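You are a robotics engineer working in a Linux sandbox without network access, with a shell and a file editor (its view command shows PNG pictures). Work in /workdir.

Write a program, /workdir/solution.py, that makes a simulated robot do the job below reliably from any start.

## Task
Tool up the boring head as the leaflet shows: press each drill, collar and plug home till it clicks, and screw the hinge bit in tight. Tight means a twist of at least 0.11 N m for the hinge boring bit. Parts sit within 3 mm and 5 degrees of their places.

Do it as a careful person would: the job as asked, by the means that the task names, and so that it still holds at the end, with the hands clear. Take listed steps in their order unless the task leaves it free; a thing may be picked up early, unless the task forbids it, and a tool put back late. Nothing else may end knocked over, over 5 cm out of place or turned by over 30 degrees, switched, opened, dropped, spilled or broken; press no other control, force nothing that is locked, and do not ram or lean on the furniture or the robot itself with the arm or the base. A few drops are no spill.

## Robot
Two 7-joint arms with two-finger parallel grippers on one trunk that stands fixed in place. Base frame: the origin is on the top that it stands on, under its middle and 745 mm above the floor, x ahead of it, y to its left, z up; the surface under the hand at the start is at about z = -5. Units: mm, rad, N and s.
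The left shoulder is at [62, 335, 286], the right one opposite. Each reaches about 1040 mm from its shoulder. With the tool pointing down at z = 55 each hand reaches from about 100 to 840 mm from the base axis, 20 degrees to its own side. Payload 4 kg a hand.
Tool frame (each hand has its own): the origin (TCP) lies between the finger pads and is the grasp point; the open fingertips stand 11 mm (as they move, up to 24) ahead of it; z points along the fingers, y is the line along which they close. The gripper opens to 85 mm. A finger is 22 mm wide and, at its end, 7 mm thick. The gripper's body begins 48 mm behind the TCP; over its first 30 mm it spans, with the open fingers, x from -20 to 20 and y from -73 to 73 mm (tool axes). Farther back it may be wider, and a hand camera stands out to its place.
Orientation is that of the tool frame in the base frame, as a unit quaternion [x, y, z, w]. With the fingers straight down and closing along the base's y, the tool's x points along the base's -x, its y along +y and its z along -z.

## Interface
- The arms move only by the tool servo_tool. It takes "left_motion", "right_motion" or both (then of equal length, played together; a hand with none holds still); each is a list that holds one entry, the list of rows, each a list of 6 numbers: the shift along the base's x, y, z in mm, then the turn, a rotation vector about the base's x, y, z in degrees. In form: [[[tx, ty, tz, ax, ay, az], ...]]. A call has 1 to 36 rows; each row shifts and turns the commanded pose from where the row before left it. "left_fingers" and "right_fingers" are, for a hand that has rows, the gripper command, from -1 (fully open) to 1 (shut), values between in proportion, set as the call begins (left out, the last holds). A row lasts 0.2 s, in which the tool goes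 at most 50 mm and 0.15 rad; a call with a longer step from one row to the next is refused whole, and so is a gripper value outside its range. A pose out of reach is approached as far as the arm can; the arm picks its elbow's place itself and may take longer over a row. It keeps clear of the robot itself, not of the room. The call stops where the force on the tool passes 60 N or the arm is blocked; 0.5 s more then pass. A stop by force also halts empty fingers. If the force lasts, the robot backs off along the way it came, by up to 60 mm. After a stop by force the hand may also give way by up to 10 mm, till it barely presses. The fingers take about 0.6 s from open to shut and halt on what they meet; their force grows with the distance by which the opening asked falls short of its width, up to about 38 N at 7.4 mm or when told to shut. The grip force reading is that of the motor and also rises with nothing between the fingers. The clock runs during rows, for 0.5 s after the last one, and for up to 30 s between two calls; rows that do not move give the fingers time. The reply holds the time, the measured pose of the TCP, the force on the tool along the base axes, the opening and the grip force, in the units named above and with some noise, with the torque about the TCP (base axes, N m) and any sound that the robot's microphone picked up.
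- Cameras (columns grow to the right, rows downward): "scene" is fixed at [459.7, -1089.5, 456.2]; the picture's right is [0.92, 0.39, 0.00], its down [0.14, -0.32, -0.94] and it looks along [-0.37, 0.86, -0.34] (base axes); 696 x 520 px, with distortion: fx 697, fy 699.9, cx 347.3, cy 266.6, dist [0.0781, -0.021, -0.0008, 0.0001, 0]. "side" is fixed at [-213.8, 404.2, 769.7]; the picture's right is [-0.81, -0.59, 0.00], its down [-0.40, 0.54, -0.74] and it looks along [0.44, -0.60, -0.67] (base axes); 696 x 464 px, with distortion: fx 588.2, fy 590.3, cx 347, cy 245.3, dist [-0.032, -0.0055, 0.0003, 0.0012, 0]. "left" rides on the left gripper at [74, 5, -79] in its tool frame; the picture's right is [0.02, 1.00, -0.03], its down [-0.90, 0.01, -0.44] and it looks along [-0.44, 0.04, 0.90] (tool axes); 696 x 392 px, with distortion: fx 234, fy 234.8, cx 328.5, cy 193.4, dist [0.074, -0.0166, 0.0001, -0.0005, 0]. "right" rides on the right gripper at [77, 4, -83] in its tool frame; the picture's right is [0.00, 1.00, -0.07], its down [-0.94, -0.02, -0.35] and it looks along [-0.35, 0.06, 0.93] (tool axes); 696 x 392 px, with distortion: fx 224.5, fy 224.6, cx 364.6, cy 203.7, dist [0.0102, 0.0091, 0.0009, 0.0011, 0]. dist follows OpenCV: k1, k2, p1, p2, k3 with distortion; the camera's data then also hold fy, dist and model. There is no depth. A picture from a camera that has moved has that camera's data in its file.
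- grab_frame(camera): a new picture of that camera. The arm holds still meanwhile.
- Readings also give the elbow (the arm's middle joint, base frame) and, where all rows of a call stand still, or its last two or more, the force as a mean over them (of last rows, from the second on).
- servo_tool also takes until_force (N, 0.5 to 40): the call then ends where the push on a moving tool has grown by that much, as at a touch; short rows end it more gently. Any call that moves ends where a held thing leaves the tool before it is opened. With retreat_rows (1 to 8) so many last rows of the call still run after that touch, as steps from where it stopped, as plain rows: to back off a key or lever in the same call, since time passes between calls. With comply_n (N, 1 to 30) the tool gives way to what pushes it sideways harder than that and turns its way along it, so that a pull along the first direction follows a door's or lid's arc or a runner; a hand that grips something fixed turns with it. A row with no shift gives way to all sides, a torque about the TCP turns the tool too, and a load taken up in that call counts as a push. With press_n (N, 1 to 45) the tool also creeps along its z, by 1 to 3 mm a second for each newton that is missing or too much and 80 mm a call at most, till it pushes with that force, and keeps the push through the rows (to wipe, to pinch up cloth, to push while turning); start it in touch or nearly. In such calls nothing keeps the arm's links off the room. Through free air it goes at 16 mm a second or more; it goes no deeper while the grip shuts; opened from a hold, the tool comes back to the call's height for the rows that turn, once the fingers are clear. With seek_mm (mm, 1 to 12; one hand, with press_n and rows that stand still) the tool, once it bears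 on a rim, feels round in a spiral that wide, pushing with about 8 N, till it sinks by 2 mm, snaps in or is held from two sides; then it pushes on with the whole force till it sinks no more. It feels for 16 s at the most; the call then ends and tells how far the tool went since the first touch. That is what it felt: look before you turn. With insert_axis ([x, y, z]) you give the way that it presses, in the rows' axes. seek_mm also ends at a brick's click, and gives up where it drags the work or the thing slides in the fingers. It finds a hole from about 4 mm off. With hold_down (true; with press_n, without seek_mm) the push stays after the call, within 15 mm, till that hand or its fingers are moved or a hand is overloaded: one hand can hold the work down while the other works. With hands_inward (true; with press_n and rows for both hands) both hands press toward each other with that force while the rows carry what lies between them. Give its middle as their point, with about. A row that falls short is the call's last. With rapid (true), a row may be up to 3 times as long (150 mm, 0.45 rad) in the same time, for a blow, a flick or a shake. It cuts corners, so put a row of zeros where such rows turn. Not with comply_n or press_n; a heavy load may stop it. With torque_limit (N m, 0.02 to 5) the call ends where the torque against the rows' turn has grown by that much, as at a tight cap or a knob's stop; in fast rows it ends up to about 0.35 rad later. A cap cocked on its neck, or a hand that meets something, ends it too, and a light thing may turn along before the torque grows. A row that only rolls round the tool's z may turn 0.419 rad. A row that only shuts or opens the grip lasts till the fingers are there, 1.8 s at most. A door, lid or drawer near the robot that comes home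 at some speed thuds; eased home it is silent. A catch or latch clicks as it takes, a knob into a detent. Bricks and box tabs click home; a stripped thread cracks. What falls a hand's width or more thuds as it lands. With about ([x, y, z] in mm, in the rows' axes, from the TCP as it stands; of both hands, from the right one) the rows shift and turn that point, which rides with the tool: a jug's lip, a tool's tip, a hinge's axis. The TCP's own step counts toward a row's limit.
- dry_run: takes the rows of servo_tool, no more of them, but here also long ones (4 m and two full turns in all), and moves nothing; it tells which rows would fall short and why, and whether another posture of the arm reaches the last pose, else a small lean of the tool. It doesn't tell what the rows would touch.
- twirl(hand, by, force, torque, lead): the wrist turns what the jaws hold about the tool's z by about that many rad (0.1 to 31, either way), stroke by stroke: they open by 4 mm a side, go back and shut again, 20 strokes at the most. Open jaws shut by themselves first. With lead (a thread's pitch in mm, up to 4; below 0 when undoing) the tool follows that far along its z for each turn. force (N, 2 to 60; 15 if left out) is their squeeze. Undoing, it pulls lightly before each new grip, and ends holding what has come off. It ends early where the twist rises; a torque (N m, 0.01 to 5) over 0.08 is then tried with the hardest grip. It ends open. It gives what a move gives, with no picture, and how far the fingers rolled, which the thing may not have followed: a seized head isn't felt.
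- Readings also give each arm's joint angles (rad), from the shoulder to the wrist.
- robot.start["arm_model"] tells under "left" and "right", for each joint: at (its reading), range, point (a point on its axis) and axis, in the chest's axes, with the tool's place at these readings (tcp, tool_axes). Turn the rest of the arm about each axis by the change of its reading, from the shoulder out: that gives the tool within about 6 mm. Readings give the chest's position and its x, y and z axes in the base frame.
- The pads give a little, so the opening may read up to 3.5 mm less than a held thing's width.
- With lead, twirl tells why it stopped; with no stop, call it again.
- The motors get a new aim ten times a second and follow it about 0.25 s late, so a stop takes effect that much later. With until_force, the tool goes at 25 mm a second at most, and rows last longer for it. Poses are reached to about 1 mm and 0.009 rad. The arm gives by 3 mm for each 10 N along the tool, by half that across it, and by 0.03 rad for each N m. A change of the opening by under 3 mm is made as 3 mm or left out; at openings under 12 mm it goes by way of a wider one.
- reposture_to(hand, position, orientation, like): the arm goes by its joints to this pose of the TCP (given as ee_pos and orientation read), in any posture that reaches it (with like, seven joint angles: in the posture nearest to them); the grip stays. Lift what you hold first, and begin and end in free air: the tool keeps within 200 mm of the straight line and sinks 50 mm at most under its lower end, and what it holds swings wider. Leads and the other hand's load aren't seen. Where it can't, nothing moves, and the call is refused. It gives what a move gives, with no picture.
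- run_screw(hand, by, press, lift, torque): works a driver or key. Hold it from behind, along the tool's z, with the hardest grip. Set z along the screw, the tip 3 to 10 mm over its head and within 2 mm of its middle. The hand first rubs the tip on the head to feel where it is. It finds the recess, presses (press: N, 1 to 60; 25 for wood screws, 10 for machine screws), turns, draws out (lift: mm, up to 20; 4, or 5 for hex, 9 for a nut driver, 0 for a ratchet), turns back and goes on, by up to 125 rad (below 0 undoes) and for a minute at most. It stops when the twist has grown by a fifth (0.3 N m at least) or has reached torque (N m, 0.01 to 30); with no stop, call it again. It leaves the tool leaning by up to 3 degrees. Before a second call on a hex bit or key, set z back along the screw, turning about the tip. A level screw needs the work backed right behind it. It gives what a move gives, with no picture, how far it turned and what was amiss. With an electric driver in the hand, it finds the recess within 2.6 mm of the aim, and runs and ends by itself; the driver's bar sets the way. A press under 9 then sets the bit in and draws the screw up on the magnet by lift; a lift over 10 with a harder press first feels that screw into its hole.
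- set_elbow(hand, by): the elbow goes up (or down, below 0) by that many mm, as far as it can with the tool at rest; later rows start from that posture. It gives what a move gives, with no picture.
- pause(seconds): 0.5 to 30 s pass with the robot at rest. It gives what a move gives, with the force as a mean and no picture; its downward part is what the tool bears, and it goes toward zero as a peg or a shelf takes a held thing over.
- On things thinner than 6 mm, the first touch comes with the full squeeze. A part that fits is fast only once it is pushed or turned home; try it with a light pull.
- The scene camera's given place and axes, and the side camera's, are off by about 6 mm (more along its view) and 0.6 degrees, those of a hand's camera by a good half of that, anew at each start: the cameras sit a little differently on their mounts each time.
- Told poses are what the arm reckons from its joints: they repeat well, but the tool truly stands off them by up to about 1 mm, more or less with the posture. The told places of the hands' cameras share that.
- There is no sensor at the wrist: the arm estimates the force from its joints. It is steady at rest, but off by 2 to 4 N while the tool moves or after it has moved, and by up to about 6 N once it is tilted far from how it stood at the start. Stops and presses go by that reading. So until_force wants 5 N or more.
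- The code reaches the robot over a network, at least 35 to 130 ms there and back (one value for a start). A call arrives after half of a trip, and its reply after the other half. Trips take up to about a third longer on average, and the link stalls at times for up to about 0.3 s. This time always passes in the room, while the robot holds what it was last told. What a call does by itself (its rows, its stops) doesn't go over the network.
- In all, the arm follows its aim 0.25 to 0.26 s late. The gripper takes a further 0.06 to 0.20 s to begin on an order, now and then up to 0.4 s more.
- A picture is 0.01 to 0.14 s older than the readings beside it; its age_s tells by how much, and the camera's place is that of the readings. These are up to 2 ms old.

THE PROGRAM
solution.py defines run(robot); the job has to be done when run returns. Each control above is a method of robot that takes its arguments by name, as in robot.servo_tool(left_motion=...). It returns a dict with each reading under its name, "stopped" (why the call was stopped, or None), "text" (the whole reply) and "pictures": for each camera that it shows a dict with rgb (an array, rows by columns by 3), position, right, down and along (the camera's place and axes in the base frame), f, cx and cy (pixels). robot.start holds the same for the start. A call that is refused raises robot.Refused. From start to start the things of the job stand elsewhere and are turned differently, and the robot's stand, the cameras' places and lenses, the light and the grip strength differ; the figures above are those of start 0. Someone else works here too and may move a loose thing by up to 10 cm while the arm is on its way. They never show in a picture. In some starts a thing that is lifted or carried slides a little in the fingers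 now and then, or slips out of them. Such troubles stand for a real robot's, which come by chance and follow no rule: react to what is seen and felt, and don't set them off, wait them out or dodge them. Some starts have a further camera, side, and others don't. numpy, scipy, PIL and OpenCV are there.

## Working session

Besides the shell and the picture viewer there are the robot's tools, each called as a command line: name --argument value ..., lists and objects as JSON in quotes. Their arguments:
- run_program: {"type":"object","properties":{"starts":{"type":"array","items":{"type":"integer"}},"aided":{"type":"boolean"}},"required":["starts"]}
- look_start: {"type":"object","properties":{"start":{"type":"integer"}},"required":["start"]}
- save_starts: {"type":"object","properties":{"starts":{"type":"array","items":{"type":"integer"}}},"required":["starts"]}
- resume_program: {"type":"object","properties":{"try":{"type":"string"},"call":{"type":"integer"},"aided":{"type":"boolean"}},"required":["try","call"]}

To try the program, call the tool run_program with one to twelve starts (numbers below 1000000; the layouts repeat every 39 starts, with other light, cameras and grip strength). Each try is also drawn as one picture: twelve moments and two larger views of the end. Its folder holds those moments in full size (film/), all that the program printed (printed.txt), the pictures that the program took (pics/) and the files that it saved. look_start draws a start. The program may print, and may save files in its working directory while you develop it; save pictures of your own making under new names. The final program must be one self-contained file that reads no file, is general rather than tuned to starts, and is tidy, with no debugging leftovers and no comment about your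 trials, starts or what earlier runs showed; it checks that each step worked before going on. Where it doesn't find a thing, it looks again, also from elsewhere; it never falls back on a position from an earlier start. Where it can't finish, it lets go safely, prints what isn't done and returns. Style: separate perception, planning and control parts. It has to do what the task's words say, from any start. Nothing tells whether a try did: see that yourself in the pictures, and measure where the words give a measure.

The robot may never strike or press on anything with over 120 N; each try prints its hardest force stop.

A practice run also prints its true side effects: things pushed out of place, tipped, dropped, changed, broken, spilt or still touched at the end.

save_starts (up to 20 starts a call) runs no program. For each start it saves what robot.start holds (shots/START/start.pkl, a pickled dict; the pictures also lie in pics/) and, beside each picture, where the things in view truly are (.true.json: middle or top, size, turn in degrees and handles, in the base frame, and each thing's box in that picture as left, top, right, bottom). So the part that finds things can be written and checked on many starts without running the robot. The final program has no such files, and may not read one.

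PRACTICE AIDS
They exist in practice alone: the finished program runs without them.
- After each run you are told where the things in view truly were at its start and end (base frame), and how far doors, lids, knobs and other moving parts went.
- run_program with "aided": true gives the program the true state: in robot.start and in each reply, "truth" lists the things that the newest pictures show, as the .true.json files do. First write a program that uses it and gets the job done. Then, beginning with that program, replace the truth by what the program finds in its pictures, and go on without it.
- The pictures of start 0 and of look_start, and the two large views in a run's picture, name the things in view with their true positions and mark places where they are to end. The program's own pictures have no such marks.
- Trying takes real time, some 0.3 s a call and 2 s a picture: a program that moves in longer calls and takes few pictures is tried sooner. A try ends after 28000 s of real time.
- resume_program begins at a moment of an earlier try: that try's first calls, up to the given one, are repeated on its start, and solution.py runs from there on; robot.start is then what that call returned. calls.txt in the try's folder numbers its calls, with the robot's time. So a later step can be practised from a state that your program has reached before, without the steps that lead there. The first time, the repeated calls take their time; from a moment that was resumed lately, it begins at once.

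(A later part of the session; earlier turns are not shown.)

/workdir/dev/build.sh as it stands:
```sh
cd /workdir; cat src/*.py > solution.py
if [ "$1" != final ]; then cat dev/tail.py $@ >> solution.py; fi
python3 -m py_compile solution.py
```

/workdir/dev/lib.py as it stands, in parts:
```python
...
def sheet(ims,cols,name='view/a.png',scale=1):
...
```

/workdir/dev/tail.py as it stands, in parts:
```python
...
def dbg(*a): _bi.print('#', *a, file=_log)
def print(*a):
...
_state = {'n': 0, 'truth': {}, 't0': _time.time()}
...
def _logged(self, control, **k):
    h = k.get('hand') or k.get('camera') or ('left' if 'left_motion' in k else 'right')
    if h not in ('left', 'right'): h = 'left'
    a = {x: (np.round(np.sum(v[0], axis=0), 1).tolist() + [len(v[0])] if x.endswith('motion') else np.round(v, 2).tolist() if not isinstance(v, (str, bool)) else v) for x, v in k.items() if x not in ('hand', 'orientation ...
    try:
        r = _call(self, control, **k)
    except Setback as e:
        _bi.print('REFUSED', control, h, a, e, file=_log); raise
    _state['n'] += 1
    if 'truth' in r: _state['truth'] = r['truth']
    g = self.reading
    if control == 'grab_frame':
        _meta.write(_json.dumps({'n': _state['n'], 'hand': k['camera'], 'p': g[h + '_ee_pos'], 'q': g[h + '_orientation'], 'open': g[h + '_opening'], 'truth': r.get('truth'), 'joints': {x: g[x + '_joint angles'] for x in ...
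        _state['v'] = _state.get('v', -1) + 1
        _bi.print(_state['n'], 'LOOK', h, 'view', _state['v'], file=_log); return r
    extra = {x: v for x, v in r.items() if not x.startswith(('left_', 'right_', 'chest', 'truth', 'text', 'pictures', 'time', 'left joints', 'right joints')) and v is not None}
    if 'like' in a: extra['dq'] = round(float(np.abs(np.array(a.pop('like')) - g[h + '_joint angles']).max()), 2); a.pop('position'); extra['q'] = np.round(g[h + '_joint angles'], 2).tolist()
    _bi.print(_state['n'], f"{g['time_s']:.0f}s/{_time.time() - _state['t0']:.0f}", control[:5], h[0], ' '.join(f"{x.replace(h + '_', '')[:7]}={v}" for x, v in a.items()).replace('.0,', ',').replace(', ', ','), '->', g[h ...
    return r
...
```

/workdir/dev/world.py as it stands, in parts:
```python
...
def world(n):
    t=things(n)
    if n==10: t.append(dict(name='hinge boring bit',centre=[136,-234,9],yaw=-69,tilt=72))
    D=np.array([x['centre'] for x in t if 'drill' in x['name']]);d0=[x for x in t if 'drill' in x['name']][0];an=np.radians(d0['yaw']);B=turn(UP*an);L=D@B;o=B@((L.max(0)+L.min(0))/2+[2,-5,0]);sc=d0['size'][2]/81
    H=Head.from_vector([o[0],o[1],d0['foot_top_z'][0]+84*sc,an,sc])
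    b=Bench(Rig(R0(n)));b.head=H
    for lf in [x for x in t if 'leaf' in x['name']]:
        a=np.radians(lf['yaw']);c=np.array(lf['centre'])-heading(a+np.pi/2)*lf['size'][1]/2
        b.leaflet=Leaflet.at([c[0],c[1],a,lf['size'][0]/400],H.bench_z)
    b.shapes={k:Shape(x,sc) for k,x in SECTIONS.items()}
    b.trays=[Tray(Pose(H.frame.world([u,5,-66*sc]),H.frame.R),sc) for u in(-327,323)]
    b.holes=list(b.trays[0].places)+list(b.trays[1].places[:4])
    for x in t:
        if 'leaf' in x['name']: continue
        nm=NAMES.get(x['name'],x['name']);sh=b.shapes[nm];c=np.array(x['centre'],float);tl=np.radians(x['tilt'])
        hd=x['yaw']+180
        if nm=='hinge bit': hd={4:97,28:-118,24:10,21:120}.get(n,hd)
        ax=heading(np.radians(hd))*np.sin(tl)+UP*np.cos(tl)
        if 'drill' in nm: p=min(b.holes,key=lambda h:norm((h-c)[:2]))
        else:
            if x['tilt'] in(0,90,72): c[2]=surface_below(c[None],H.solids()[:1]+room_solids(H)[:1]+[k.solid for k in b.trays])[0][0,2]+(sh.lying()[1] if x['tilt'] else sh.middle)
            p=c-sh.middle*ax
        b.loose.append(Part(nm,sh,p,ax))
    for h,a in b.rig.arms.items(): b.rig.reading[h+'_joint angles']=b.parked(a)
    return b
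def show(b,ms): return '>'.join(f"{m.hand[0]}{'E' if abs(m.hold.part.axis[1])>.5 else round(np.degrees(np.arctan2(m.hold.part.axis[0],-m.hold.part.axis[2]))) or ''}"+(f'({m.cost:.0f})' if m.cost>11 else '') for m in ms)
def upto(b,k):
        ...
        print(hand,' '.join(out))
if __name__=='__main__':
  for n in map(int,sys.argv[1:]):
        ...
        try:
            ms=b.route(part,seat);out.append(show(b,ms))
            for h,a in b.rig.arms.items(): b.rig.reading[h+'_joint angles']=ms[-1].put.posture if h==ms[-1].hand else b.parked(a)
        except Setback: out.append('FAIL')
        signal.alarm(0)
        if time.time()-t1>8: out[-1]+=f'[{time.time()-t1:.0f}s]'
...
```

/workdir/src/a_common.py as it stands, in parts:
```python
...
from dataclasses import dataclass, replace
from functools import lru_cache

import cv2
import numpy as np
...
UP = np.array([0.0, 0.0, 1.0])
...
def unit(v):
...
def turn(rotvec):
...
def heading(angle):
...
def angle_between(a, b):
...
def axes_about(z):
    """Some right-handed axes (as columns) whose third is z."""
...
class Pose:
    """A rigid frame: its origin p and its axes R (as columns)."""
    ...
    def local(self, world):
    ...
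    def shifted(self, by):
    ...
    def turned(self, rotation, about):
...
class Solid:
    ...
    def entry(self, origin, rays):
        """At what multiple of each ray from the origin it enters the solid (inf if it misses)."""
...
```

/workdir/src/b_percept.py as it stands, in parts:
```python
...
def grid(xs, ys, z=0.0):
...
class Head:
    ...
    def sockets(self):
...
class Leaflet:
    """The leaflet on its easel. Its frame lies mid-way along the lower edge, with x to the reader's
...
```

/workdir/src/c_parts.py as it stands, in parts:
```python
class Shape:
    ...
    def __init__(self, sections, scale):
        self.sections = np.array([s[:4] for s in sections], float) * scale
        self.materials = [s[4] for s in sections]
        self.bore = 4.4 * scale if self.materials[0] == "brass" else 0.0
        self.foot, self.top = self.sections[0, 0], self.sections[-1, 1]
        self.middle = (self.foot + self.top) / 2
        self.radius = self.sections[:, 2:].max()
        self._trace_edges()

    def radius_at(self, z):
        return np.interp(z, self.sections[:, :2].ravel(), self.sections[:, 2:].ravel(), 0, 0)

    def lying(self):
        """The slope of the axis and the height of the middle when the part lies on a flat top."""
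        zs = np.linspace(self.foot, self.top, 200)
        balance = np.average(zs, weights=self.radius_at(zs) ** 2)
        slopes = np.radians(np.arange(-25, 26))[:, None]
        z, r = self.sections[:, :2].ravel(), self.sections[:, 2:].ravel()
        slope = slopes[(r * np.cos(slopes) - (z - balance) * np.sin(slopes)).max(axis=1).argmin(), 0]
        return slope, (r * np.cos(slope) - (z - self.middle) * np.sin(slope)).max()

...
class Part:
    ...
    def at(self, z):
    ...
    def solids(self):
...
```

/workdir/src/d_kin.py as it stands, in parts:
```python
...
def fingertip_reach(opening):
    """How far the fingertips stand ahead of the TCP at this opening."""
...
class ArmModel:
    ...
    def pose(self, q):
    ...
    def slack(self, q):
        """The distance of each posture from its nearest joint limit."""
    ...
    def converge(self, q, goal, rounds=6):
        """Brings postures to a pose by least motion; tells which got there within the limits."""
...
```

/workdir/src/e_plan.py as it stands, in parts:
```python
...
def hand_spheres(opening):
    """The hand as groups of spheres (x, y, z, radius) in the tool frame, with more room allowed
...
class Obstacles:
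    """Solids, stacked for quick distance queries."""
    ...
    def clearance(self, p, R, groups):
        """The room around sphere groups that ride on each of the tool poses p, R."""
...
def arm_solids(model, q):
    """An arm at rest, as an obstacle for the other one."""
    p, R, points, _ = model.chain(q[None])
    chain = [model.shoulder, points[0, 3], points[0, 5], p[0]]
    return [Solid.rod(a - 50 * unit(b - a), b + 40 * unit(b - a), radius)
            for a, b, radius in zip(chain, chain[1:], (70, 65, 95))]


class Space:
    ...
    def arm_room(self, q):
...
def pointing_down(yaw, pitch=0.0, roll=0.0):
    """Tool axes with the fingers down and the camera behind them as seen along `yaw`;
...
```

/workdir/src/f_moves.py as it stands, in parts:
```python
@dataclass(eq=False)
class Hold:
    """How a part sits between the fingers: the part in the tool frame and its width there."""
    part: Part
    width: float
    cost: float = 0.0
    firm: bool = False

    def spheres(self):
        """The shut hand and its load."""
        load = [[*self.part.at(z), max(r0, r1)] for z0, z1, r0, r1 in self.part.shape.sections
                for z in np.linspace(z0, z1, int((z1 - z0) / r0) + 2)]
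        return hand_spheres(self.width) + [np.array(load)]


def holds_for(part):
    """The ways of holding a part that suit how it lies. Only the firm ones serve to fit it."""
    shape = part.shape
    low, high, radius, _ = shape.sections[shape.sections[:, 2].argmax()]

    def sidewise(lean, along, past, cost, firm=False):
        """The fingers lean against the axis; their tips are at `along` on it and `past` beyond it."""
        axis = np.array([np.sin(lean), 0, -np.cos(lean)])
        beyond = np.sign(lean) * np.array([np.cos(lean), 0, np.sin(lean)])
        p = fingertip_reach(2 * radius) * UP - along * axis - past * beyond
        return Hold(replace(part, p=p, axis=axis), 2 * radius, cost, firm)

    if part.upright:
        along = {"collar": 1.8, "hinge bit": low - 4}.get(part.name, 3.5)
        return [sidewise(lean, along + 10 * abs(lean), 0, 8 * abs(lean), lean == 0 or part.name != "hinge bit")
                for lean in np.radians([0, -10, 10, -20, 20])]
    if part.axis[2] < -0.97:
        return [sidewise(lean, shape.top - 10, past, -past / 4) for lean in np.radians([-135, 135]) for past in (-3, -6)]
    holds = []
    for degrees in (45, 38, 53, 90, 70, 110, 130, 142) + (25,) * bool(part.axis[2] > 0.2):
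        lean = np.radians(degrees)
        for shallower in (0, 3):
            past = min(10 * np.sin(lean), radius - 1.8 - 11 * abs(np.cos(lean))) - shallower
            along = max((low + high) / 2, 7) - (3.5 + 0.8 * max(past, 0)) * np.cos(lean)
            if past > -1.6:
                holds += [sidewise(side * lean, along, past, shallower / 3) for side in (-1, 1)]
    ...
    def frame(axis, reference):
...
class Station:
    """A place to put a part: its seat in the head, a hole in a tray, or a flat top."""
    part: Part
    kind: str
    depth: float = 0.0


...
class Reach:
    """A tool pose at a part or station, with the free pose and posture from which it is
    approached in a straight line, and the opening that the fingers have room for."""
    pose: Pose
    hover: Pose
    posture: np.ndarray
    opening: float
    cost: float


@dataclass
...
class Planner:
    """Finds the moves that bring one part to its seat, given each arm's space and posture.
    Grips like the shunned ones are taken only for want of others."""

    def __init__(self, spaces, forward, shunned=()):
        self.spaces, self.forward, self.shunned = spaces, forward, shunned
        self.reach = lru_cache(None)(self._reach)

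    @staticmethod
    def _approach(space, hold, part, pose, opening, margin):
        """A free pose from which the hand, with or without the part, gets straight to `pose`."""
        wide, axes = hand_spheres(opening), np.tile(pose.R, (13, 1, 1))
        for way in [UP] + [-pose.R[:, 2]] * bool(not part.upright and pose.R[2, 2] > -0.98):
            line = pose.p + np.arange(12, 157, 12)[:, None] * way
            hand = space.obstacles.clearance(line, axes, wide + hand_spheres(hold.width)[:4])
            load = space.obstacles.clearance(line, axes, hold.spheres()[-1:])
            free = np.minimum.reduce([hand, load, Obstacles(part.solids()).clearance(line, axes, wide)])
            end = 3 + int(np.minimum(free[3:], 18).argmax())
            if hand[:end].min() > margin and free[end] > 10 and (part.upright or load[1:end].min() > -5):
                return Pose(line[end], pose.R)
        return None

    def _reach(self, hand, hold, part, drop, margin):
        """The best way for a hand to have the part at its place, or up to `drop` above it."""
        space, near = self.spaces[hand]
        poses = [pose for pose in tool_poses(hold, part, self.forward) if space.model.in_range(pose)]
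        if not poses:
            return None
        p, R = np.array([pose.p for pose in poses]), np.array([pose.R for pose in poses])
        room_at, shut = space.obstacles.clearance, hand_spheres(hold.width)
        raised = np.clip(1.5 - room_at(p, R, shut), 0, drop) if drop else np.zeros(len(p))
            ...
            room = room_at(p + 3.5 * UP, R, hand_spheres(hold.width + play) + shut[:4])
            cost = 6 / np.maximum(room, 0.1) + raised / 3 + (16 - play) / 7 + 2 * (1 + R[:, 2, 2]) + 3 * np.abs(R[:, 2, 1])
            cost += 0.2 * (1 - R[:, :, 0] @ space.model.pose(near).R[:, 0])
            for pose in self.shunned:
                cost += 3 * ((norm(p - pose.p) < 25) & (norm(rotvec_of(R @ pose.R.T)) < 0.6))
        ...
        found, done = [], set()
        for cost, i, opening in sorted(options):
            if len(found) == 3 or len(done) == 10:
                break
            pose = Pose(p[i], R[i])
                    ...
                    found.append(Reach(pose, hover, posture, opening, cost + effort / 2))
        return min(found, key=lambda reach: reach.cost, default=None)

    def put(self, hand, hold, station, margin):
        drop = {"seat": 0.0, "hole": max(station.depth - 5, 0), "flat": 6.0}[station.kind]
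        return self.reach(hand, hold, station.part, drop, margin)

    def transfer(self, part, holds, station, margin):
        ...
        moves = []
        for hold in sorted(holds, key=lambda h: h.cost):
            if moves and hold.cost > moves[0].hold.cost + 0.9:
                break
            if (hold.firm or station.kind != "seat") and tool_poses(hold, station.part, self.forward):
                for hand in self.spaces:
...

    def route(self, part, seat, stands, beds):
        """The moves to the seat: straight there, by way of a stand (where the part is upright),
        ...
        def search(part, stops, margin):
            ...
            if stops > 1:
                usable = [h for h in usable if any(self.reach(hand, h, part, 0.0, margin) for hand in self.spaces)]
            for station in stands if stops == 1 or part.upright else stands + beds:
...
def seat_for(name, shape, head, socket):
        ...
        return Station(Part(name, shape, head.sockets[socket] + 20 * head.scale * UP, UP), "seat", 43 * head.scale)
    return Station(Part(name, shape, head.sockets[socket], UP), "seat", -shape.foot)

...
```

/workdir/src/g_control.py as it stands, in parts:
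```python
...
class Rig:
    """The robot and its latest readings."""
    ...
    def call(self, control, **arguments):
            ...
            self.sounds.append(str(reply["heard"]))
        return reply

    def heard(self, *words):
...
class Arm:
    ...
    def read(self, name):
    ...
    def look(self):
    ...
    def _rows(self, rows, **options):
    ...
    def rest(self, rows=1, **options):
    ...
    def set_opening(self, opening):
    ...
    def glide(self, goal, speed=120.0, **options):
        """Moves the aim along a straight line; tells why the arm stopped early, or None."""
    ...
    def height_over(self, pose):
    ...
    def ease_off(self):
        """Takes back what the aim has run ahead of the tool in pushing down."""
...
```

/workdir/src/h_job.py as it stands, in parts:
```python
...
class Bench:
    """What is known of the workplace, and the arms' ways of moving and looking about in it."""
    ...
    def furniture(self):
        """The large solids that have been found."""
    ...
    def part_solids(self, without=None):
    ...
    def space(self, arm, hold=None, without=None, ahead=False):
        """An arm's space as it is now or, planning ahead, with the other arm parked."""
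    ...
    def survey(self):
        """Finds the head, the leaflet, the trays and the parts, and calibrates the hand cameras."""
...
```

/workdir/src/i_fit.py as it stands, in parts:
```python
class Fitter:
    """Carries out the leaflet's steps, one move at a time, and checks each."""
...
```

```bash
cd /workdir && python3 - <<'EOF'
s=open('src/f_moves.py').read()
a=s.index("            hand = space.obstacles.clearance(line, axes, wide +");b=s.index("                return Pose(line[end], pose.R)")
s=s[:a]+'''            fingers = space.obstacles.clearance(line, axes, wide[:4] + hand_spheres(hold.width)[:4])
            body = space.obstacles.clearance(line, axes, wide[4:])
            load = space.obstacles.clearance(line, axes, hold.spheres()[-1:])
            free = np.minimum.reduce([fingers, load, Obstacles(part.solids()).clearance(line, axes, wide)])
            end = 3 + int((np.minimum(free, 18) + 0.3 * np.minimum(body, 18) - 0.1 * np.arange(13))[3:].argmax())
            if np.minimum(fingers, body)[:end + 1].min() > margin and free[end] > 8 and (part.upright or load[1:end].min() > -5):
'''+s[b:]
open('src/f_moves.py','w').write(s)
s=open('src/e_plan.py').read()
s=s.replace("(70, 65, 95)","(57, 60, 95)")
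open('src/e_plan.py','w').write(s)
EOF
export OMP_NUM_THREADS=1 OPENBLAS_NUM_THREADS=1; (timeout 560 python3 dev/world.py $(seq 0 2 38) > /tmp/a.txt &  timeout 560 python3 dev/world.py $(seq 1 2 38) > /tmp/b.txt; wait); sort -n /tmp/a.txt /tmp/b.txt
```

```text
0 12s l r r r10 r10 l r10>l | l90>l-38>l l53>l | r r20 | l-45>l
1 105s l l r-20 l-10 r>l l10 r>l-10[17s] | lE>l-38>l FAIL[40s] | r r-20 | FAIL[40s]
2 11s r r r r r r r | rE>r-38>r r90>r-38>r | r r | l-70>l53>r
3 8s r r r r r r r | rE>l45>r r-45>r | r r | r-70>l38>r
4 4s r r r-20 r r r r-10 | FAIL rE>r45>r | r r | l-53>r
5 55s r r r r10 l r-10 l | l-90>l-38>l l-90>l-38>r-10 | l-45>r r-10 | FAIL[40s]
6 46s r r r r10 r-10 l l | l-38>l r-38>r-10 | r r-10 | FAIL[40s]
7 9s l l l r r r r | l110>r-38>r rE>r-38>r | r r | l-38>r
8 48s l l r r10 r-10 r10 r10 | l-38>l rE>r-38>r-10 | r r-10 | FAIL[40s]
9 11s r r r r r l r-10 | r90>l-38>r rE>r45>r-10 | r r | r-38>r
10 50s r r r r-10 r-10 l10 r-10 | lE>l-38>r r45>r-10 | r r-10 | FAIL[40s]
11 9s r r r r r r r | l110>r-38>r r-38>r | r r | r45>r
12 7s r r r r r r r | l90>r45>r r45>r | r r | l25>r
13 46s r r r r-10 r-10 r10 l | r-38>r r-53>r10 | r r10 | FAIL[40s]
14 10s r r r r r r r-10 | l-90>r-38>r rE>l53>r-10 | r r | r-53>r
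15 8s l l l r r r r | rE>l-38>r l-90>r-38>r | r r | l70>l-53>r
16 9s r r r-10 r r r-20 r | l90>r-38>r r110>l-38>r | r r | FAIL
17 9s r r r r r r r | rE>r53>r r90>r-38>r | r r | r-90>r-45>r
18 46s r r r r r10 l r-10 | l-38>r r45>r-10 | r r10 | FAIL[40s]
19 7s l r l r r r r | l90>r45>r r-53>r | r r | l-53>r
20 50s l r l r-10 r-20 l r>l | r130>r-38>r-10 r-90>r-45>l | r-10 r-20 | FAIL[40s]
21 5s r r r r r r r | l-38>r l90>r-38>r | r r | l-53>r
22 8s r r r r r r r | FAIL r45>r | r r | r-90>r38>r
23 8s r r r r r r r | l90>l45>r r-45>r | r r | l38>r
24 9s r r r r-10 r-10 r-20 r-20 | FAIL r70>r-38>r20 | r r-10 | l-70>l-53>l
25 68s l l-10 l r20 r>l r>l r-20(11)[17s] | lE>l-53>l r-53>r-20 | r r-20 | FAIL[40s]
26 44s l l l r-10 r10 r10 l | FAIL FAIL | r r10 | FAIL[40s]
27 3s r r r-10 r r r r | r45>r r-38>r | r r | r53>r
28 8s r r r r r10 r r | r-45>r r-110>l-45>r | r r | r-110>r-53>r
29 48s l l r r10 r10 l r-20 | lE>l-38>r rE(11)>r-45>r-20 | r r-20 | FAIL[40s]
30 4s r r r r r r r | r45>r r-38>r | r r | FAIL
31 6s r r r r r r r | rE>r-38>r FAIL | r r | l45>r
32 5s r r r r r r r10 | r-53>r rE>r-38>r | r r | FAIL
33 4s r r r r r r r | FAIL r45>r | r r | l53>r
34 7s r r r r r r r | r-110>r-38>r r-70>r-38>r | r r | r-53>r
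35 9s l l l r r r r | l90>r45>r lE>r-38>r | r r | l-53>r
36 6s r r r r r r r | l45>r l45>r | r r | r-45>r
37 46s l l l r10 r20 l r-20 | l-53>l r45>r-20 | r r-20 | FAIL[40s]
38 11s l r r r r r r | l90>r-38>r r-90>l-38>r | r r | l53>r
```

```bash
cd /workdir && cat >> dev/lib.py <<'EOF'
def topview(solids,c,half=110,n=260,z0=-10):
    g=grid(np.linspace(-half,half,n),np.linspace(half,-half,n))+[c[0],c[1],0];o=np.array([c[0],c[1],20000.]);d=np.full((n,n),np.inf)
    for s in solids:
        if s.pose.p[2]<420: d=np.minimum(d,s.entry(o,g-o))
    z=np.nan_to_num(20000*(1-d),neginf=-20)
    return cv2.applyColorMap(np.uint8(np.clip(np.sqrt(np.maximum(z-z0+3,0))*17,0,255)),cv2.COLORMAP_TURBO)[...,::-1].copy()
EOF
cat > dev/t.py <<'EOF'
__name__='x';import sys;sys.modules['x']=sys.modules['__main__'];exec(open('dev/world.py').read())
ims=[]
for n,k in ((4,7),(16,11),(22,7),(24,7),(26,7),(26,8),(30,11),(31,8),(32,11),(33,7),(10,7),(1,8)):
    b=world(n);p,seat=upto(b,k);im=topview(b.furniture()+b.part_solids(),p.centre,z0=b.head.bench_z);cv2.putText(im,f'{n} {p.name} {b.head.frame.local(p.centre)[:2].astype(int)}',(3,14),0,0.45,(255,255,255));ims.append(im)
sheet(ims,4)
EOF
python3 dev/t.py
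```

```text
(no output)
```

View /workdir/view/a.png

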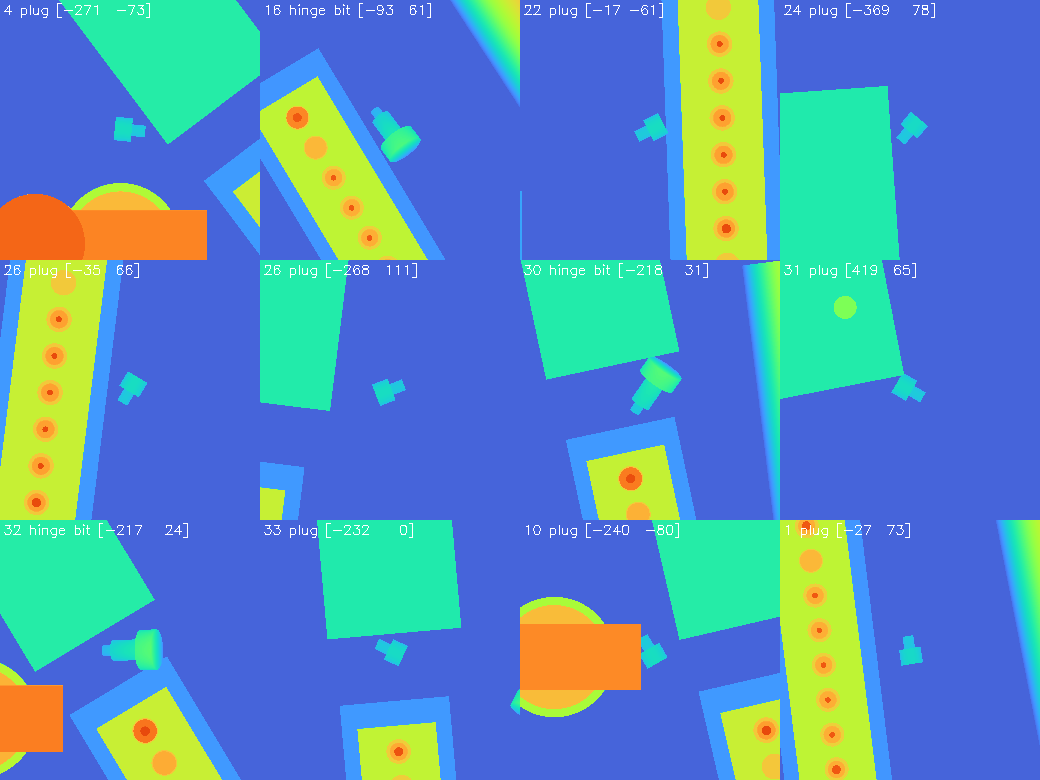

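```bash
cd /workdir && python3 - <<'EOF'
s=open('src/f_moves.py').read()
a=s.index('@dataclass(eq=False)\nclass Hold');b=s.index('@dataclass(eq=False)\nclass Station')
s=s[:a]+'''@dataclass(eq=False)
class Hold:
    """How a part sits between the fingers: the part in the tool frame and its width there. A "firm"
    hold serves to fit it, a "square" one to turn it over, a "skew" one only to carry it into the open."""
    part: Part
    width: float
    cost: float
    kind: str
    down: tuple = (0.0, 0.0, 1.0)

    def spheres(self):
        """The shut hand and its load."""
        load = [[*self.part.at(z), max(r0, r1)] for z0, z1, r0, r1 in self.part.shape.sections
                for z in np.linspace(z0, z1, int((z1 - z0) / r0) + 4)[1:-1]]
        return hand_spheres(self.width) + [np.array(load)]


def square_hold(part, lean, along, past, cost, kind):
    """The fingers close across the axis and lean against it; their tips are at `along` on the axis
    and `past` beyond it."""
    width = 2 * part.shape.radius
    axis = np.array([np.sin(lean), 0, -np.cos(lean)])
    beyond = np.sign(lean) * np.array([np.cos(lean), 0, np.sin(lean)])
    p = fingertip_reach(width) * UP - along * axis - past * beyond
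    return Hold(replace(part, p=p, axis=axis), width, cost, kind)


def skew_holds(part):
    """Pinches of a lying part between two of its rims or ends."""
    rims = np.array([r * heading(a) + z * UP for a in np.arange(36) * np.pi / 18
                     for z, r in part.shape.corners]) @ axes_about(part.axis).T
    holds = []
    for yaw in np.arctan2(part.axis[1], part.axis[0]) + np.arange(16) * np.pi / 8:
        for pitch in (0, -0.3, 0.3):
            R = pointing_down(yaw, pitch)
            points = rims @ R
            width = np.ptp(points[:, 1])
            touches = np.array([points[y > y.max() - 0.6].mean(axis=0) for y in (points[:, 1], -points[:, 1])])
            slant = angle_between(touches[0] - touches[1], [0, 1, 0])
            for aside, depth in product((0, -5, 5), (6, 3)):
                shift = np.append([aside, 0] - touches.mean(axis=0)[:2], fingertip_reach(width) - depth - touches[:, 2].max())
                if slant < 0.6 and width < 65 and np.abs(touches[:, 0] + shift[0]).max() < 9.5:
                    cost = 2 + 3 * slant + abs(aside) / 6 + (6 - depth) / 3 + abs(pitch)
                    holds.append(Hold(replace(part, p=shift, axis=part.axis @ R), round(width), cost, "skew", tuple(-R[2])))
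    return holds


def holds_for(part):
    """The ways of holding a part that suit how it lies, the best first."""
    low, high, radius, _ = part.shape.sections[part.shape.sections[:, 2].argmax()]
    middle = max((low + high) / 2, 7)
    if part.upright and part.name == "hinge bit":
        return [square_hold(part, lean, middle - 11 * np.cos(lean), 11 * np.sin(abs(lean)), 8 * abs(lean), "firm")
                for lean in np.radians([0, -10, 10, -20, 20, -28, 28])]
    if part.upright:
        return [square_hold(part, lean, (1.8 if part.name == "collar" else 3.5) + 10 * abs(lean), 0, 8 * abs(lean), "firm")
                for lean in np.radians([0, -10, 10, -20, 20])]
    if part.axis[2] < -0.97:
        return [square_hold(part, lean, part.shape.top - 10, past, -past / 4, "square")
                for past in (-3, -6) for lean in np.radians([-135, 135])]
    holds = skew_holds(part)
    for degrees, shallower in product((45, 38, 53, 90, 70, 110, 130), (0, 3)):
        lean = np.radians(degrees)
        past = min(10 * np.sin(lean), radius - 1.8 - 11 * abs(np.cos(lean))) - shallower
        along = middle - (3.5 + 0.8 * max(past, 0)) * np.cos(lean)
        if past > -1.6:
            holds += [square_hold(part, side * lean, along, past, shallower / 3, "square") for side in (-1, 1)]
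    return sorted(holds, key=lambda hold: hold.cost)


def tool_poses(hold, part, forward):
    """The poses of a downward hand that have the held part at this place."""
    def frame(axis, reference):
        side = unit(np.cross(axis, reference))
        return np.column_stack([np.cross(side, axis), side, axis])

    standing = abs(part.axis[2]) > 0.97
    in_hand = frame(hold.part.axis, [1, 0, 0] if abs(hold.part.axis[2]) > 0.999 else hold.down)
    in_room = frame(part.axis, forward if standing else -UP)
    rolls = range(0, 360, 15) if standing else [0] if hold.kind == "skew" else [0, -8, 8, -17, 17, -30, 30, -45, 45]
    turns = in_room @ turn(np.radians(rolls)[:, None] * UP) @ in_hand.T
    return [Pose(part.p - R @ hold.part.p, R) for R in turns if R[2, 2] < -0.55]


'''+s[b:]
s=s.replace('''    """A place to put a part: its seat in the head, a hole in a tray, or a flat top."""''','''    """A place to put a part: a "seat" in the head or its "thread", a "hole" in a tray, or a "flat" top.
    The part goes into it by `depth`."""''')
s=s.replace('''    approached in a straight line, and the opening that the fingers have room for."""''','''    approached in a straight line, and the opening that the fingers have room for. At a thread,
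    `sweep` is how far the hand can turn from there."""''')
s=s.replace('''    opening: float
    cost: float
''','''    opening: float
    cost: float
    sweep: float = 0.0
''')
s=s.replace('''    def _reach(self, hand, hold, part, drop, margin):''','''    @staticmethod
    def _sweep(space, part, reach):
        """How far the open hand can go clockwise round the axis of an upright part."""
        q, step = reach.posture[None], np.radians(7.5)
        for angle in np.arange(26) * step:
            pose = reach.pose.turned(turn(-angle * UP), part.p)
            q, good = space.model.converge(q, pose)
            room = min(space.arm_room(q)[0], space.obstacles.clearance(pose.p[None], pose.R[None], hand_spheres(reach.opening))[0])
            if not good[0] or room < 4 or space.model.slack(q)[0] < 0.1 or q[0, 3] < 0.4:
                break
        return angle - step

    def _reach(self, hand, hold, part, drop, margin, turning=False):''')
s=s.replace('''            if len(found) == 3 or len(done) == 10:''','''            if not turning and (len(found) == 3 or len(done) == 10):''')
s=s.replace('''        return min(found, key=lambda reach: reach.cost, default=None)
''','''        if turning:
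            sweeps = [self._sweep(space, part, reach) for reach in found]
            found = [replace(reach, sweep=sweep, cost=reach.cost + 8 / sweep) for reach, sweep in zip(found, sweeps) if sweep > 0.3 * margin]
        return min(found, key=lambda reach: reach.cost, default=None)
''')
s=s.replace('''        drop = {"seat": 0.0, "hole": max(station.depth - 5, 0), "flat": 6.0}[station.kind]
        return self.reach(hand, hold, station.part, drop, margin)''','''        drop = {"hole": station.depth - 5, "flat": 6.0}.get(station.kind, 0.0)
        return self.reach(hand, hold, station.part, drop, margin, station.kind == "thread")''')
s=s.replace("for hold in sorted(holds, key=lambda h: h.cost):","for hold in holds:")
s=s.replace('''            if (hold.firm or station.kind != "seat") and tool_poses(hold, station.part, self.forward):''','''            suits = {"firm": True, "square": station.kind in ("hole", "flat"), "skew": not station.part.upright}
            if suits[hold.kind] and tool_poses(hold, station.part, self.forward):''')
s=s.replace('''                usable = [h for h in usable if any(self.reach(hand, h, part, 0.0, margin) for hand in self.spaces)]''','''                usable = list(islice((h for h in usable if any(self.reach(hand, h, part, 0.0, margin) for hand in self.spaces)), 6))''')
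open('src/f_moves.py','w').write(s)
s=open('src/a_common.py').read()
s=s.replace("from functools import lru_cache\n","from functools import lru_cache\nfrom itertools import islice, product\n")
open('src/a_common.py','w').write(s)
s=open('src/c_parts.py').read()
s=s.replace('''        self.radius = self.sections[:, 2:].max()
''','''        self.corners = np.column_stack([self.sections[:, :2].ravel(), self.sections[:, 2:].ravel()])
        self.radius = self.corners[:, 1].max()
''').replace("np.interp(z, self.sections[:, :2].ravel(), self.sections[:, 2:].ravel(), 0, 0)","np.interp(z, *self.corners.T, 0, 0)").replace("z, r = self.sections[:, :2].ravel(), self.sections[:, 2:].ravel()","z, r = self.corners.T")
open('src/c_parts.py','w').write(s)
s=open('dev/world.py').read()
s=s.replace("    b.shapes=","    if not b.leaflet: b.leaflet=Leaflet.at([*H.frame.world([0,190,0])[:2],H.yaw,1.05],H.bench_z)\n    b.shapes=")
s=s.replace("'E' if abs(m.hold.part.axis[1])>.5","'E%.1f'%m.hold.cost if m.hold.kind=='skew'").replace("if m.cost>11 else '')","if m.cost>15 else '')+(f'~{np.degrees(m.put.sweep):.0f}' if m.put.sweep else '')")
s=s.replace("            ms=b.route(part,seat);","            if 'drill' in name and os.environ.get('LATE'): raise KeyError\n            ms=b.route(part,seat);").replace("        except Setback: out.append('FAIL')","        except Setback: out.append('FAIL')\n        except KeyError: out.append('')")
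open('dev/world.py','w').write(s)
EOF
export LATE=1 OMP_NUM_THREADS=1 OPENBLAS_NUM_THREADS=1; (timeout 560 python3 dev/world.py 1 4 5 6 8 10 13 16 18 33 37 > /tmp/a.txt &  timeout 560 python3 dev/world.py 20 22 24 25 26 29 30 31 32 > /tmp/b.txt; wait); sort -n /tmp/a.txt /tmp/b.txt
```

```text
1 46s        | rE3.1>r45>l FAIL[40s] | r r-20 | l-38>r-20
4 4s        | rE2.8>r-45>r rE2.0>r-45>r | r r | l-53>r
5 12s        | r90>l-38>l l-90>l-38>r10 | l-45>r r10 | l-53>r10
6 5s        | l53>l r-38>r10 | r r10 | lE3.1>l-53>r10
8 6s        | l-38>l rE2.3>r-38>r10 | r r10 | l90>l-53>r10
10 3s        | FAIL r-38>r10 | r r10 | l53>r10
13 4s        | r-38>r r53>r10 | r r10 | r53>r10
16 7s        | l90>r-38>r r110>l-38>r | r r | rE4.4>r-53>r
18 6s        | l45>l r-38>r10 | r r-10 | r-70>l-45>r10
20 7s        | r130>r45>r10 r-90>l-38>l | r10 r-20 | l-53>l-10
22 8s        | lE4.1>r45>l r-38>r | r r | r-90>r38>r
24 7s        | lE3.7>l-38>l r70>r45>l20 | r r-10 | l90>l-53>l
25 8s        | r110>l45>l r-53>r-20 | r r-20 | r38>r-20
26 7s        | rE3.1>l-38>l l-53>l10 | r r10 | l-38>r10
29 9s        | lE2.8>l45>l rE3.4>r-45>l20 | r r20 | r45>l-10
30 4s        | l-38>r r-38>r | r r | lE3.1>l53>r
31 6s        | rE2.8>r-38>l rE2.8>r53>r | r r | l-45>r
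32 4s        | l-53>r rE2.0>r-38>r | r r | rE3.4>r-53>r
33 4s        | rE3.1>l45>l r45>r | r r | l-45>r
37 5s        | l53>l r45>r-20 | r r-20 | r-38>r-10
```

```bash
cd /workdir && python3 - <<'EOF'
s=open('src/f_moves.py').read()
s=s.replace('''head.sockets[socket], UP), "seat", -shape.foot)''','''head.sockets[socket], UP), "thread" if name == "hinge bit" else "seat", -shape.foot)''')
open('src/f_moves.py','w').write(s)
s=open('src/g_control.py').read()
s=s.rstrip()+'''

    def circle(self, about, angle, step=0.14, **options):
        """Turns the hand round an upright axis; tells why it stopped early, or None."""
        count = int(abs(angle) / step) + 1
        rows = [[0, 0, 0, 0, 0, np.degrees(angle) / count]] * count + [[0] * 6]
        reply = self._rows(rows, about=((about - self.aim.p) * [1, 1, 0]).tolist(), **options)
        self.aim = self.pose if reply["stopped"] else self.aim.turned(turn(angle * UP), about)
        return reply["stopped"]


'''
open('src/g_control.py','w').write(s)
s=open('dev/tail.py').read()
s=s.replace("'F', g[h + '_force'],","'F', g[h + '_force'], 'T', g[h + '_wrist_torque'][2],")
s=s.replace("    return r\nRig.call","    if 'seek_mm' in k or control == 'twirl' or _state.get('verbose'): _bi.print('   TEXT', ' | '.join(l for l in r['text'].split('\\n') if not l.startswith(('left_', 'right_', 'chest', 'time_s')))[:400], file=_log)\n    return r\nRig.call")
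open('dev/tail.py','w').write(s)
EOF
cat > dev/x_sub.py <<'EOF'

def screw(self, arm, seated, station, reach=None):
    arm.glide(seated.shifted((station.depth + 4) * UP), speed=60)
    arm.glide(seated.shifted(-3 * UP), speed=8, until_force=6)
    dbg('touch', arm.height_over(seated))
    _state['verbose'] = True
    for k in range(14):
        start = arm.aim
        stopped = arm.circle(station.part.p, -2.0, press_n=5, insert_axis=[0, 0, -1], torque_limit=0.2)
        dbg('stroke', k, arm.height_over(seated))
        arm.rest(3)
        arm.ease_off()
        if k in (0, 1): arm.look()
        arm.set_opening(45)
        if k in (0, 1): arm.look()
        if stopped: break
        arm.circle(station.part.p, 2.0)
        arm.set_opening(0)
    _state['verbose'] = False
    return True
Fitter.screw = screw
def run(robot):
    bench = Bench(Rig(robot))
    bench.survey()
    fitter = Fitter(bench)
    for k in (0, 1, 7, 9, 11):
        fitter.fit(*STEPS[k])
EOF
sh dev/build.sh dev/x_sub.py
```

```text
(no output)
```

run_program --starts '[27,36,23]' --aided true

```text
start 27: the program ran to its end; ended at 837 s after 514 calls; force stops 0; side effects: none; picture: runs/011_start27/film.png
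truly, at the start (base frame, mm): thin black drill middle [399.0, -376.0, 39.0], turned -54.0 degrees; thin orange drill middle [417.0, -299.0, 39.0], turned -54.0 degrees; thin black drill middle [68.0, 187.0, 39.0], turned -54.0 degrees; thin orange drill middle [39.0, 229.0, 39.0], turned -54.0 degrees; thin black drill middle [50.0, 111.0, 39.0], turned -54.0 degrees; thick black drill middle [-10.0, 194.0, 39.0], turned -54.0 degrees; thick orange drill middle [428.0, -417.0, 39.0], turned -54.0 degrees; countersink collar middle [433.0, -363.0, 28.0], turned 132.0 degrees; countersink collar middle [466.0, -384.0, 28.0], turned -50.0 degrees; blanking plug middle [206.0, 74.0, 5.0], turned -112.0 degrees; blanking plug middle [256.0, -302.0, 4.0], turned 134.0 degrees; hinge boring bit middle [-85.0, 150.0, 8.0], turned -116.0 degrees; boring head leaflet middle [504.0, 2.0, 123.0], turned -47.0 degrees
truly, at the end (base frame, mm): thin black drill middle [399.0, -376.0, 39.0], turned -54.0 degrees; thin orange drill middle [417.0, -299.0, 39.0], turned -54.0 degrees; thin black drill middle [68.0, 187.0, 39.0], turned -54.0 degrees; thin orange drill middle [39.0, 229.0, 39.0], turned -54.0 degrees; thin black drill middle [182.0, -30.0, 101.0], turned -84.0 degrees; thick black drill middle [147.0, 18.0, 101.0], turned -84.0 degrees; thick orange drill middle [428.0, -417.0, 39.0], turned -54.0 degrees; countersink collar middle [147.0, 18.0, 111.0], turned -107.0 degrees; countersink collar middle [466.0, -384.0, 28.0], turned -50.0 degrees; blanking plug middle [100.0, -372.0, 4.0], turned -147.0 degrees; blanking plug middle [164.0, -6.0, 83.0], turned -73.0 degrees; hinge boring bit middle [314.0, -215.0, 100.0], turned -79.0 degrees; boring head leaflet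 middle [504.0, 2.0, 123.0], turned -47.0 degrees
reposture_to was refused: it found no way there; nothing moved
reposture_to was refused: it found no way there; nothing moved
reposture_to was refused: it found no way there; nothing moved
the thick black drill is not where it was
reposture_to was refused: it found no way there; nothing moved
reposture_to was refused: it found no way there; nothing moved
reposture_to was refused: it found no way there; nothing moved
the plug is not where it was
the plug is not where it was
the plug is not where it was

start 36: the program crashed; ended at 598 s after 324 calls; force stops 0; side effects: head blank1 is still touched; picture: runs/011_start36/film.png
truly, at the start (base frame, mm): thin black drill middle [151.0, 118.0, 45.0], turned -56.0 degrees; thin orange drill middle [70.0, 129.0, 45.0], turned -56.0 degrees; thin black drill middle [122.0, 163.0, 45.0], turned -56.0 degrees; thin orange drill middle [481.0, -379.0, 45.0], turned -56.0 degrees; thin black drill middle [488.0, -503.0, 45.0], turned -56.0 degrees; thick black drill middle [458.0, -458.0, 45.0], turned -56.0 degrees; thick orange drill middle [129.0, 39.0, 45.0], turned -56.0 degrees; countersink collar middle [449.0, -410.0, 33.0], turned -158.0 degrees; countersink collar middle [491.0, -448.0, 33.0], turned -32.0 degrees; blanking plug middle [106.0, 238.0, 8.0], turned -154.0 degrees; blanking plug middle [413.0, -541.0, 8.0], turned -55.0 degrees; hinge boring bit middle [356.0, -8.0, 11.0], turned 100.0 degrees; boring head leaflet middle [639.0, -104.0, 128.0], turned -60.0 degrees
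truly, at the end (base frame, mm): thin black drill middle [253.0, -101.0, 109.0], turned -71.0 degrees; thin orange drill middle [70.0, 129.0, 45.0], turned -56.0 degrees; thin black drill middle [122.0, 163.0, 45.0], turned -56.0 degrees; thin orange drill middle [481.0, -379.0, 45.0], turned -56.0 degrees; thin black drill middle [488.0, -503.0, 45.0], turned -56.0 degrees; thick black drill middle [219.0, -49.0, 109.0], turned -131.0 degrees; thick orange drill middle [129.0, 39.0, 45.0], turned -56.0 degrees; countersink collar middle [449.0, -410.0, 33.0], turned -158.0 degrees; countersink collar middle [491.0, -448.0, 33.0], turned -32.0 degrees; blanking plug middle [454.0, 298.0, 203.0], turned 168.0 degrees; blanking plug middle [9.0, 283.0, 12.0], turned 78.0 degrees; hinge boring bit middle [356.0, -8.0, 11.0], turned 100.0 degrees; boring head leaflet middle [639.0, -104.0, 128.0], turned -60.0 degrees
the plug is not where it was
reposture_to was refused: it found no way there; nothing moved
the plug is not where it was
reposture_to was refused: it found no way there; nothing moved
reposture_to was refused: it found no way there; nothing moved
reposture_to was refused: it found no way there; nothing moved
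reposture_to was refused: it found no way there; nothing moved
reposture_to was refused: it found no way there; nothing moved
reposture_to was refused: it found no way there; nothing moved
reposture_to was refused: it found no way there; nothing moved
Traceback (most recent call last):
  File "solution.py", line 1903, in run
    fitter.fit(*STEPS[k])
    ~~~~~~~~~~^^^^^^^^^^^
  File "solution.py", line 1774, in fit
    raise Setback(f"the {name} could not be fitted")
<run_path>.Setback: the plug could not be fitted

start 23: the program ran to its end; ended at 556 s after 348 calls; force stops 0; side effects: the hand isn't clear of head hinge bit; picture: runs/011_start23/film.png
truly, at the start (base frame, mm): thin black drill middle [304.0, -578.0, 40.0], turned -81.0 degrees; thin orange drill middle [186.0, 168.0, 40.0], turned -81.0 degrees; thin black drill middle [255.0, 125.0, 40.0], turned -81.0 degrees; thin orange drill middle [348.0, -465.0, 40.0], turned -81.0 degrees; thin black drill middle [203.0, 64.0, 40.0], turned -81.0 degrees; thick black drill middle [295.0, -526.0, 40.0], turned -81.0 degrees; thick orange drill middle [247.0, 177.0, 40.0], turned -81.0 degrees; countersink collar middle [281.0, -494.0, 28.0], turned -152.0 degrees; countersink collar middle [366.0, -509.0, 28.0], turned -97.0 degrees; blanking plug middle [306.0, 243.0, 4.0], turned -4.0 degrees; blanking plug middle [415.0, -500.0, 4.0], turned 104.0 degrees; hinge boring bit middle [99.0, 188.0, 7.0], turned 130.0 degrees; boring head leaflet middle [552.0, -260.0, 136.0], turned -82.0 degrees
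truly, at the end (base frame, mm): thin black drill middle [304.0, -578.0, 40.0], turned -81.0 degrees; thin orange drill middle [186.0, 168.0, 40.0], turned -81.0 degrees; thin black drill middle [255.0, 125.0, 40.0], turned -81.0 degrees; thin orange drill middle [348.0, -465.0, 40.0], turned -81.0 degrees; thin black drill middle [257.0, -118.0, 103.0], turned -111.0 degrees; thick black drill middle [248.0, -58.0, 103.0], turned 9.0 degrees; thick orange drill middle [247.0, 177.0, 40.0], turned -81.0 degrees; countersink collar middle [248.0, -58.0, 113.0], turned -136.0 degrees; countersink collar middle [366.0, -509.0, 28.0], turned -97.0 degrees; blanking plug middle [252.0, -88.0, 84.0], turned 145.0 degrees; blanking plug middle [415.0, -500.0, 4.0], turned 104.0 degrees; hinge boring bit middle [293.0, -349.0, 100.0], turned 161.0 degrees; boring head leaflet middle [552.0, -260.0, 136.0], turned -82.0 degrees
```

```bash
cd /workdir && grep -E "^(#|!!)" runs/011_start23/log.txt | grep -v found | cut -c1-130 | head -60; echo; awk '/touch/{f=1} f' runs/011_start23/log.txt | grep -vE "finger|LOOK|^#" | cut -c1-260 | sed -n '1,5p;$p'
```

```text
# head [ 270.71 -203.14   82.22   -1.42    0.96] 0.06721185444556
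# holes 9 missing []
# MOVE thick black drill 0 right seat [ 0.  0. -1.] 3.6
# again thick black drill 0.44 [-0.41 -0.06  0.  ] 0.0
# again thick black drill 0.42 [ 0.06 -0.6   0.  ] 0.0
# in hand thick black drill 0.39 [-0.53  0.03 -0.08 -0.03]
# PUT True [ 0.   -0.    0.42]
# again thick black drill 0.37 [0.66 0.05 0.  ] 0.0
# MOVE thin black drill 2 right seat [ 0.  0. -1.] 2.5
# again thin black drill 0.53 [0.04 0.13 0.  ] 0.0
# again thin black drill 0.51 [-0.16  0.11  0.  ] 0.0
# in hand thin black drill 0.47 [-0.59  0.1   0.34 -0.11]
# PUT True [0.36 0.38 0.22]
# again thin black drill 0.37 [0.79 0.5  0.  ] 0.0
# MOVE plug 1 right flat [ 1.  0. -0.] 5.0
# again plug 0.57 [-0.21 -1.43  0.  ] 0.5
# again plug 0.55 [ 0.32 -1.31  0.  ] 0.0
# in hand plug 0.56 [-0.47  3.4  -0.1   1.94]
# PUT True [-0.1   0.19 -0.18]
# again plug 0.58 [-2.4  -0.28  0.  ] 0.2
# MOVE plug 1 right hole [ 0.71  0.   -0.71] 6.7
# again plug 0.75 [-2.64  0.75  0.  ] 0.0
# again plug 0.77 [-2.94  2.25  0.  ] 0.6
# in hand plug 0.65 [ 0.08 -0.16 -0.37  0.5 ]
# PUT True [-0.4   0.17  1.35]
# again plug 0.78 [-1.73 -0.01  0.  ] 0.0
# MOVE plug 1 right seat [ 0.  0. -1.] 3.0
# again plug 0.73 [-1.28 -0.34  0.  ] 0.0
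# again plug 0.71 [-1.27 -0.29  0.  ] 0.0
# in hand plug 0.45 [-0.16  3.92 -0.64 -0.77]
# PUT True [-0.52 -0.16  0.12]
# again plug 0.59 [-0.47  0.06  0.  ] 0.0
# MOVE collar 0 right seat [ 0.  0. -1.] 3.6
# again collar 0.69 [-0.32  0.87  0.  ] 0.0
# again collar 0.61 [-0.69  1.14  0.  ] 0.0
# in hand collar 0.46 [-0.   -3.1  -0.14 -0.89]
# PUT True [-0.6   0.6   2.29]
# again collar 0.45 [-0.6  0.8  0. ] 0.0
# MOVE hinge bit 9 right hole [ 0.8  0.  -0.6] 3.3
# again hinge bit 0.67 [-0.45 -0.45  0.  ] 0.7
# again hinge bit 0.56 [-0.23  0.2   0.  ] 2.0
# in hand hinge bit 0.43 [0.78 0.81 0.08 1.9 ]
# PUT True [ 0.04 -0.16  1.24]
# again hinge bit 0.45 [-0.49 -0.3   0.  ] 0.0
# MOVE hinge bit 9 right thread [ 0.  0. -1.] 6.9
# again hinge bit 0.47 [-0.57 -0.13  0.  ] 0.0
# again hinge bit 0.45 [-0.92  0.17  0.  ] 0.0
# in hand hinge bit 0.49 [-0.46  5.5  -0.06  0.28]
# touch 5.010115535227911
# stroke 0 4.710115535227899
# stroke 1 3.3101155352278937
# stroke 2 0.5101155352278965
# stroke 3 -4.089884464772098
# stroke 4 -9.489884464772103
# stroke 5 -15.889884464772095
# stroke 6 -23.389884464772095
# PUT True [ -0.02  -0.53 -23.39]
# again hinge bit 0.37 [-1.5   1.81  0.  ] 0.0

302 478s/480 servo r motion=[0,0,0,0,0,-114.6,16] about=[0.92,-0.27,-0.0] press_n=5 insert_=[0,0,-1] torque_=0.2 -> [293.9, -348.2, 130.0] F [-3.4, -1.2, 2.3] T -0.14 o 33.1 
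   TEXT right joints allow a turn about the tool's z of: [2.618, -6.283]
303 479s/481 servo r motion=[0,0,0,0,0,0,3] -> [293.9, -348.2, 130.0] F [-3.3, -0.9, 1.9] T -0.13 o 33.1 
   TEXT right joints allow a turn about the tool's z of: [2.618, -6.283]
304 480s/482 servo r motion=[0,0,-0.3,0,0,0,2] -> [293.9, -348.2, 130.0] F [-3.1, -1.1, 1.9] T -0.13 o 33.1 
347 556s/544 servo r motion=[0,0,48,0,0,0,4] -> [293.3, -349.2, 150.2] F [0.7, -1.0, 0.8] T -0.14 o 49.7 
```

```bash
cd /workdir && grep -B1 REFUSED runs/011_start36/log.txt runs/011_start27/log.txt runs/010_start28/log.txt -h | grep -vE "^(--|#)" | sed 's/reposture_to was refused.*//; s/ F \[.* o / o /' | cut -c1-200 | uniq | head -30
```

```text
216 385s/370 repos r  -> [489.2, -527.9, 318.7] o 19.2 {'dq': 0.03, 'q': [-2.03, -0.26, -1.61, 2.14, 0.42, 0.23, -1.39]}
REFUSED reposture_to right {'position': [474.51, -537.16, 280.37], 'like': [-1.49, 0.34, -1.14, 1.86, 0.24, 0.73, -1.15]} 
316 571s/561 repos r  -> [448.9, 275.1, 217.0] o 19.2 {'dq': 0.03, 'q': [0.77, 0.67, -0.11, 1.66, 1.41, -0.33, -0.87]}
REFUSED reposture_to right {'position': [535.36, 201.04, 174.76], 'like': [0.79, 0.71, -0.17, 1.54, 0.86, 0.3, -0.82]} 
REFUSED reposture_to right {'position': [403.13, 345.22, 487.79], 'like': [1.1, 0.43, -0.16, 1.36, 1.12, 0.37, -0.22]} 
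86 147s/127 repos r  -> [372.4, -415.0, 678.6] o 85.3 {'dq': 0.02, 'q': [-1.21, -0.52, -0.65, 1.27, 0.04, 1.36, -0.52]}
REFUSED reposture_to right {'position': [344.37, -279.51, 783.35], 'like': [-1.94, -1.13, -0.53, 1.02, -0.05, 1.43, -1.39]} 
125 243s/234 repos r  -> [-143.5, -145.3, 446.9] o 14.8 {'dq': 0.02, 'q': [-0.48, 0.21, -1.71, 2.3, -1.04, 1.61, -1.83]}
REFUSED reposture_to right {'position': [-34.86, -187.66, 184.35], 'like': [-0.94, -0.5, -2.07, 2.24, -0.52, 1.44, -1.47]} 
!! 
REFUSED reposture_to right {'position': [91.3, -138.3, 173.58], 'like': [-0.35, -0.05, -1.25, 2.42, -0.4, 0.85, 0.25]} 
241 415s/421 repos r  -> [-26.4, -6.7, 581.4] o 18.4 {'dq': 0.12, 'q': [-0.83, 0.1, -2.59, 1.1, -0.05, 1.77, -1.82]}
REFUSED reposture_to right {'position': [0.63, -325.72, 734.28], 'like': [-0.69, 0.73, -2.95, 0.98, -0.25, 1.94, -2.3]} 
281 498s/510 repos l  -> [272.4, -199.5, 662.7] o 34.6 {'dq': 0.02, 'q': [-2.76, -0.91, 0.79, 0.69, 0.98, 1.62, 2.7]}
REFUSED reposture_to left {'position': [198.5, -42.59, 684.63], 'like': [-2.59, -1.2, 0.15, 0.74, 0.79, 1.93, 2.47]} 
299 530s/542 repos r  -> [-153.9, -880.9, 922.0] o 18.0 {'dq': 0.05, 'q': [-1.05, 0.88, 1.9, 0.76, 0.53, 0.72, -1.84]}
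REFUSED reposture_to right {'position': [73.13, -978.89, 1076.88], 'like': [-1.53, 0.85, 2.56, 0.13, 1.04, 0.37, -1.34]} 
91 156s/125 repos r  -> [-475.7, -229.6, 906.3] o 85.3 {'dq': 0.01, 'q': [-1.31, -0.33, 1.2, 0.73, 0.9, 1.03, 0.83]}
REFUSED reposture_to right {'position': [-94.92, 336.99, 934.35], 'like': [-1.96, -0.8, 1.01, 0.49, 0.9, 0.69, 0.7]} 
```

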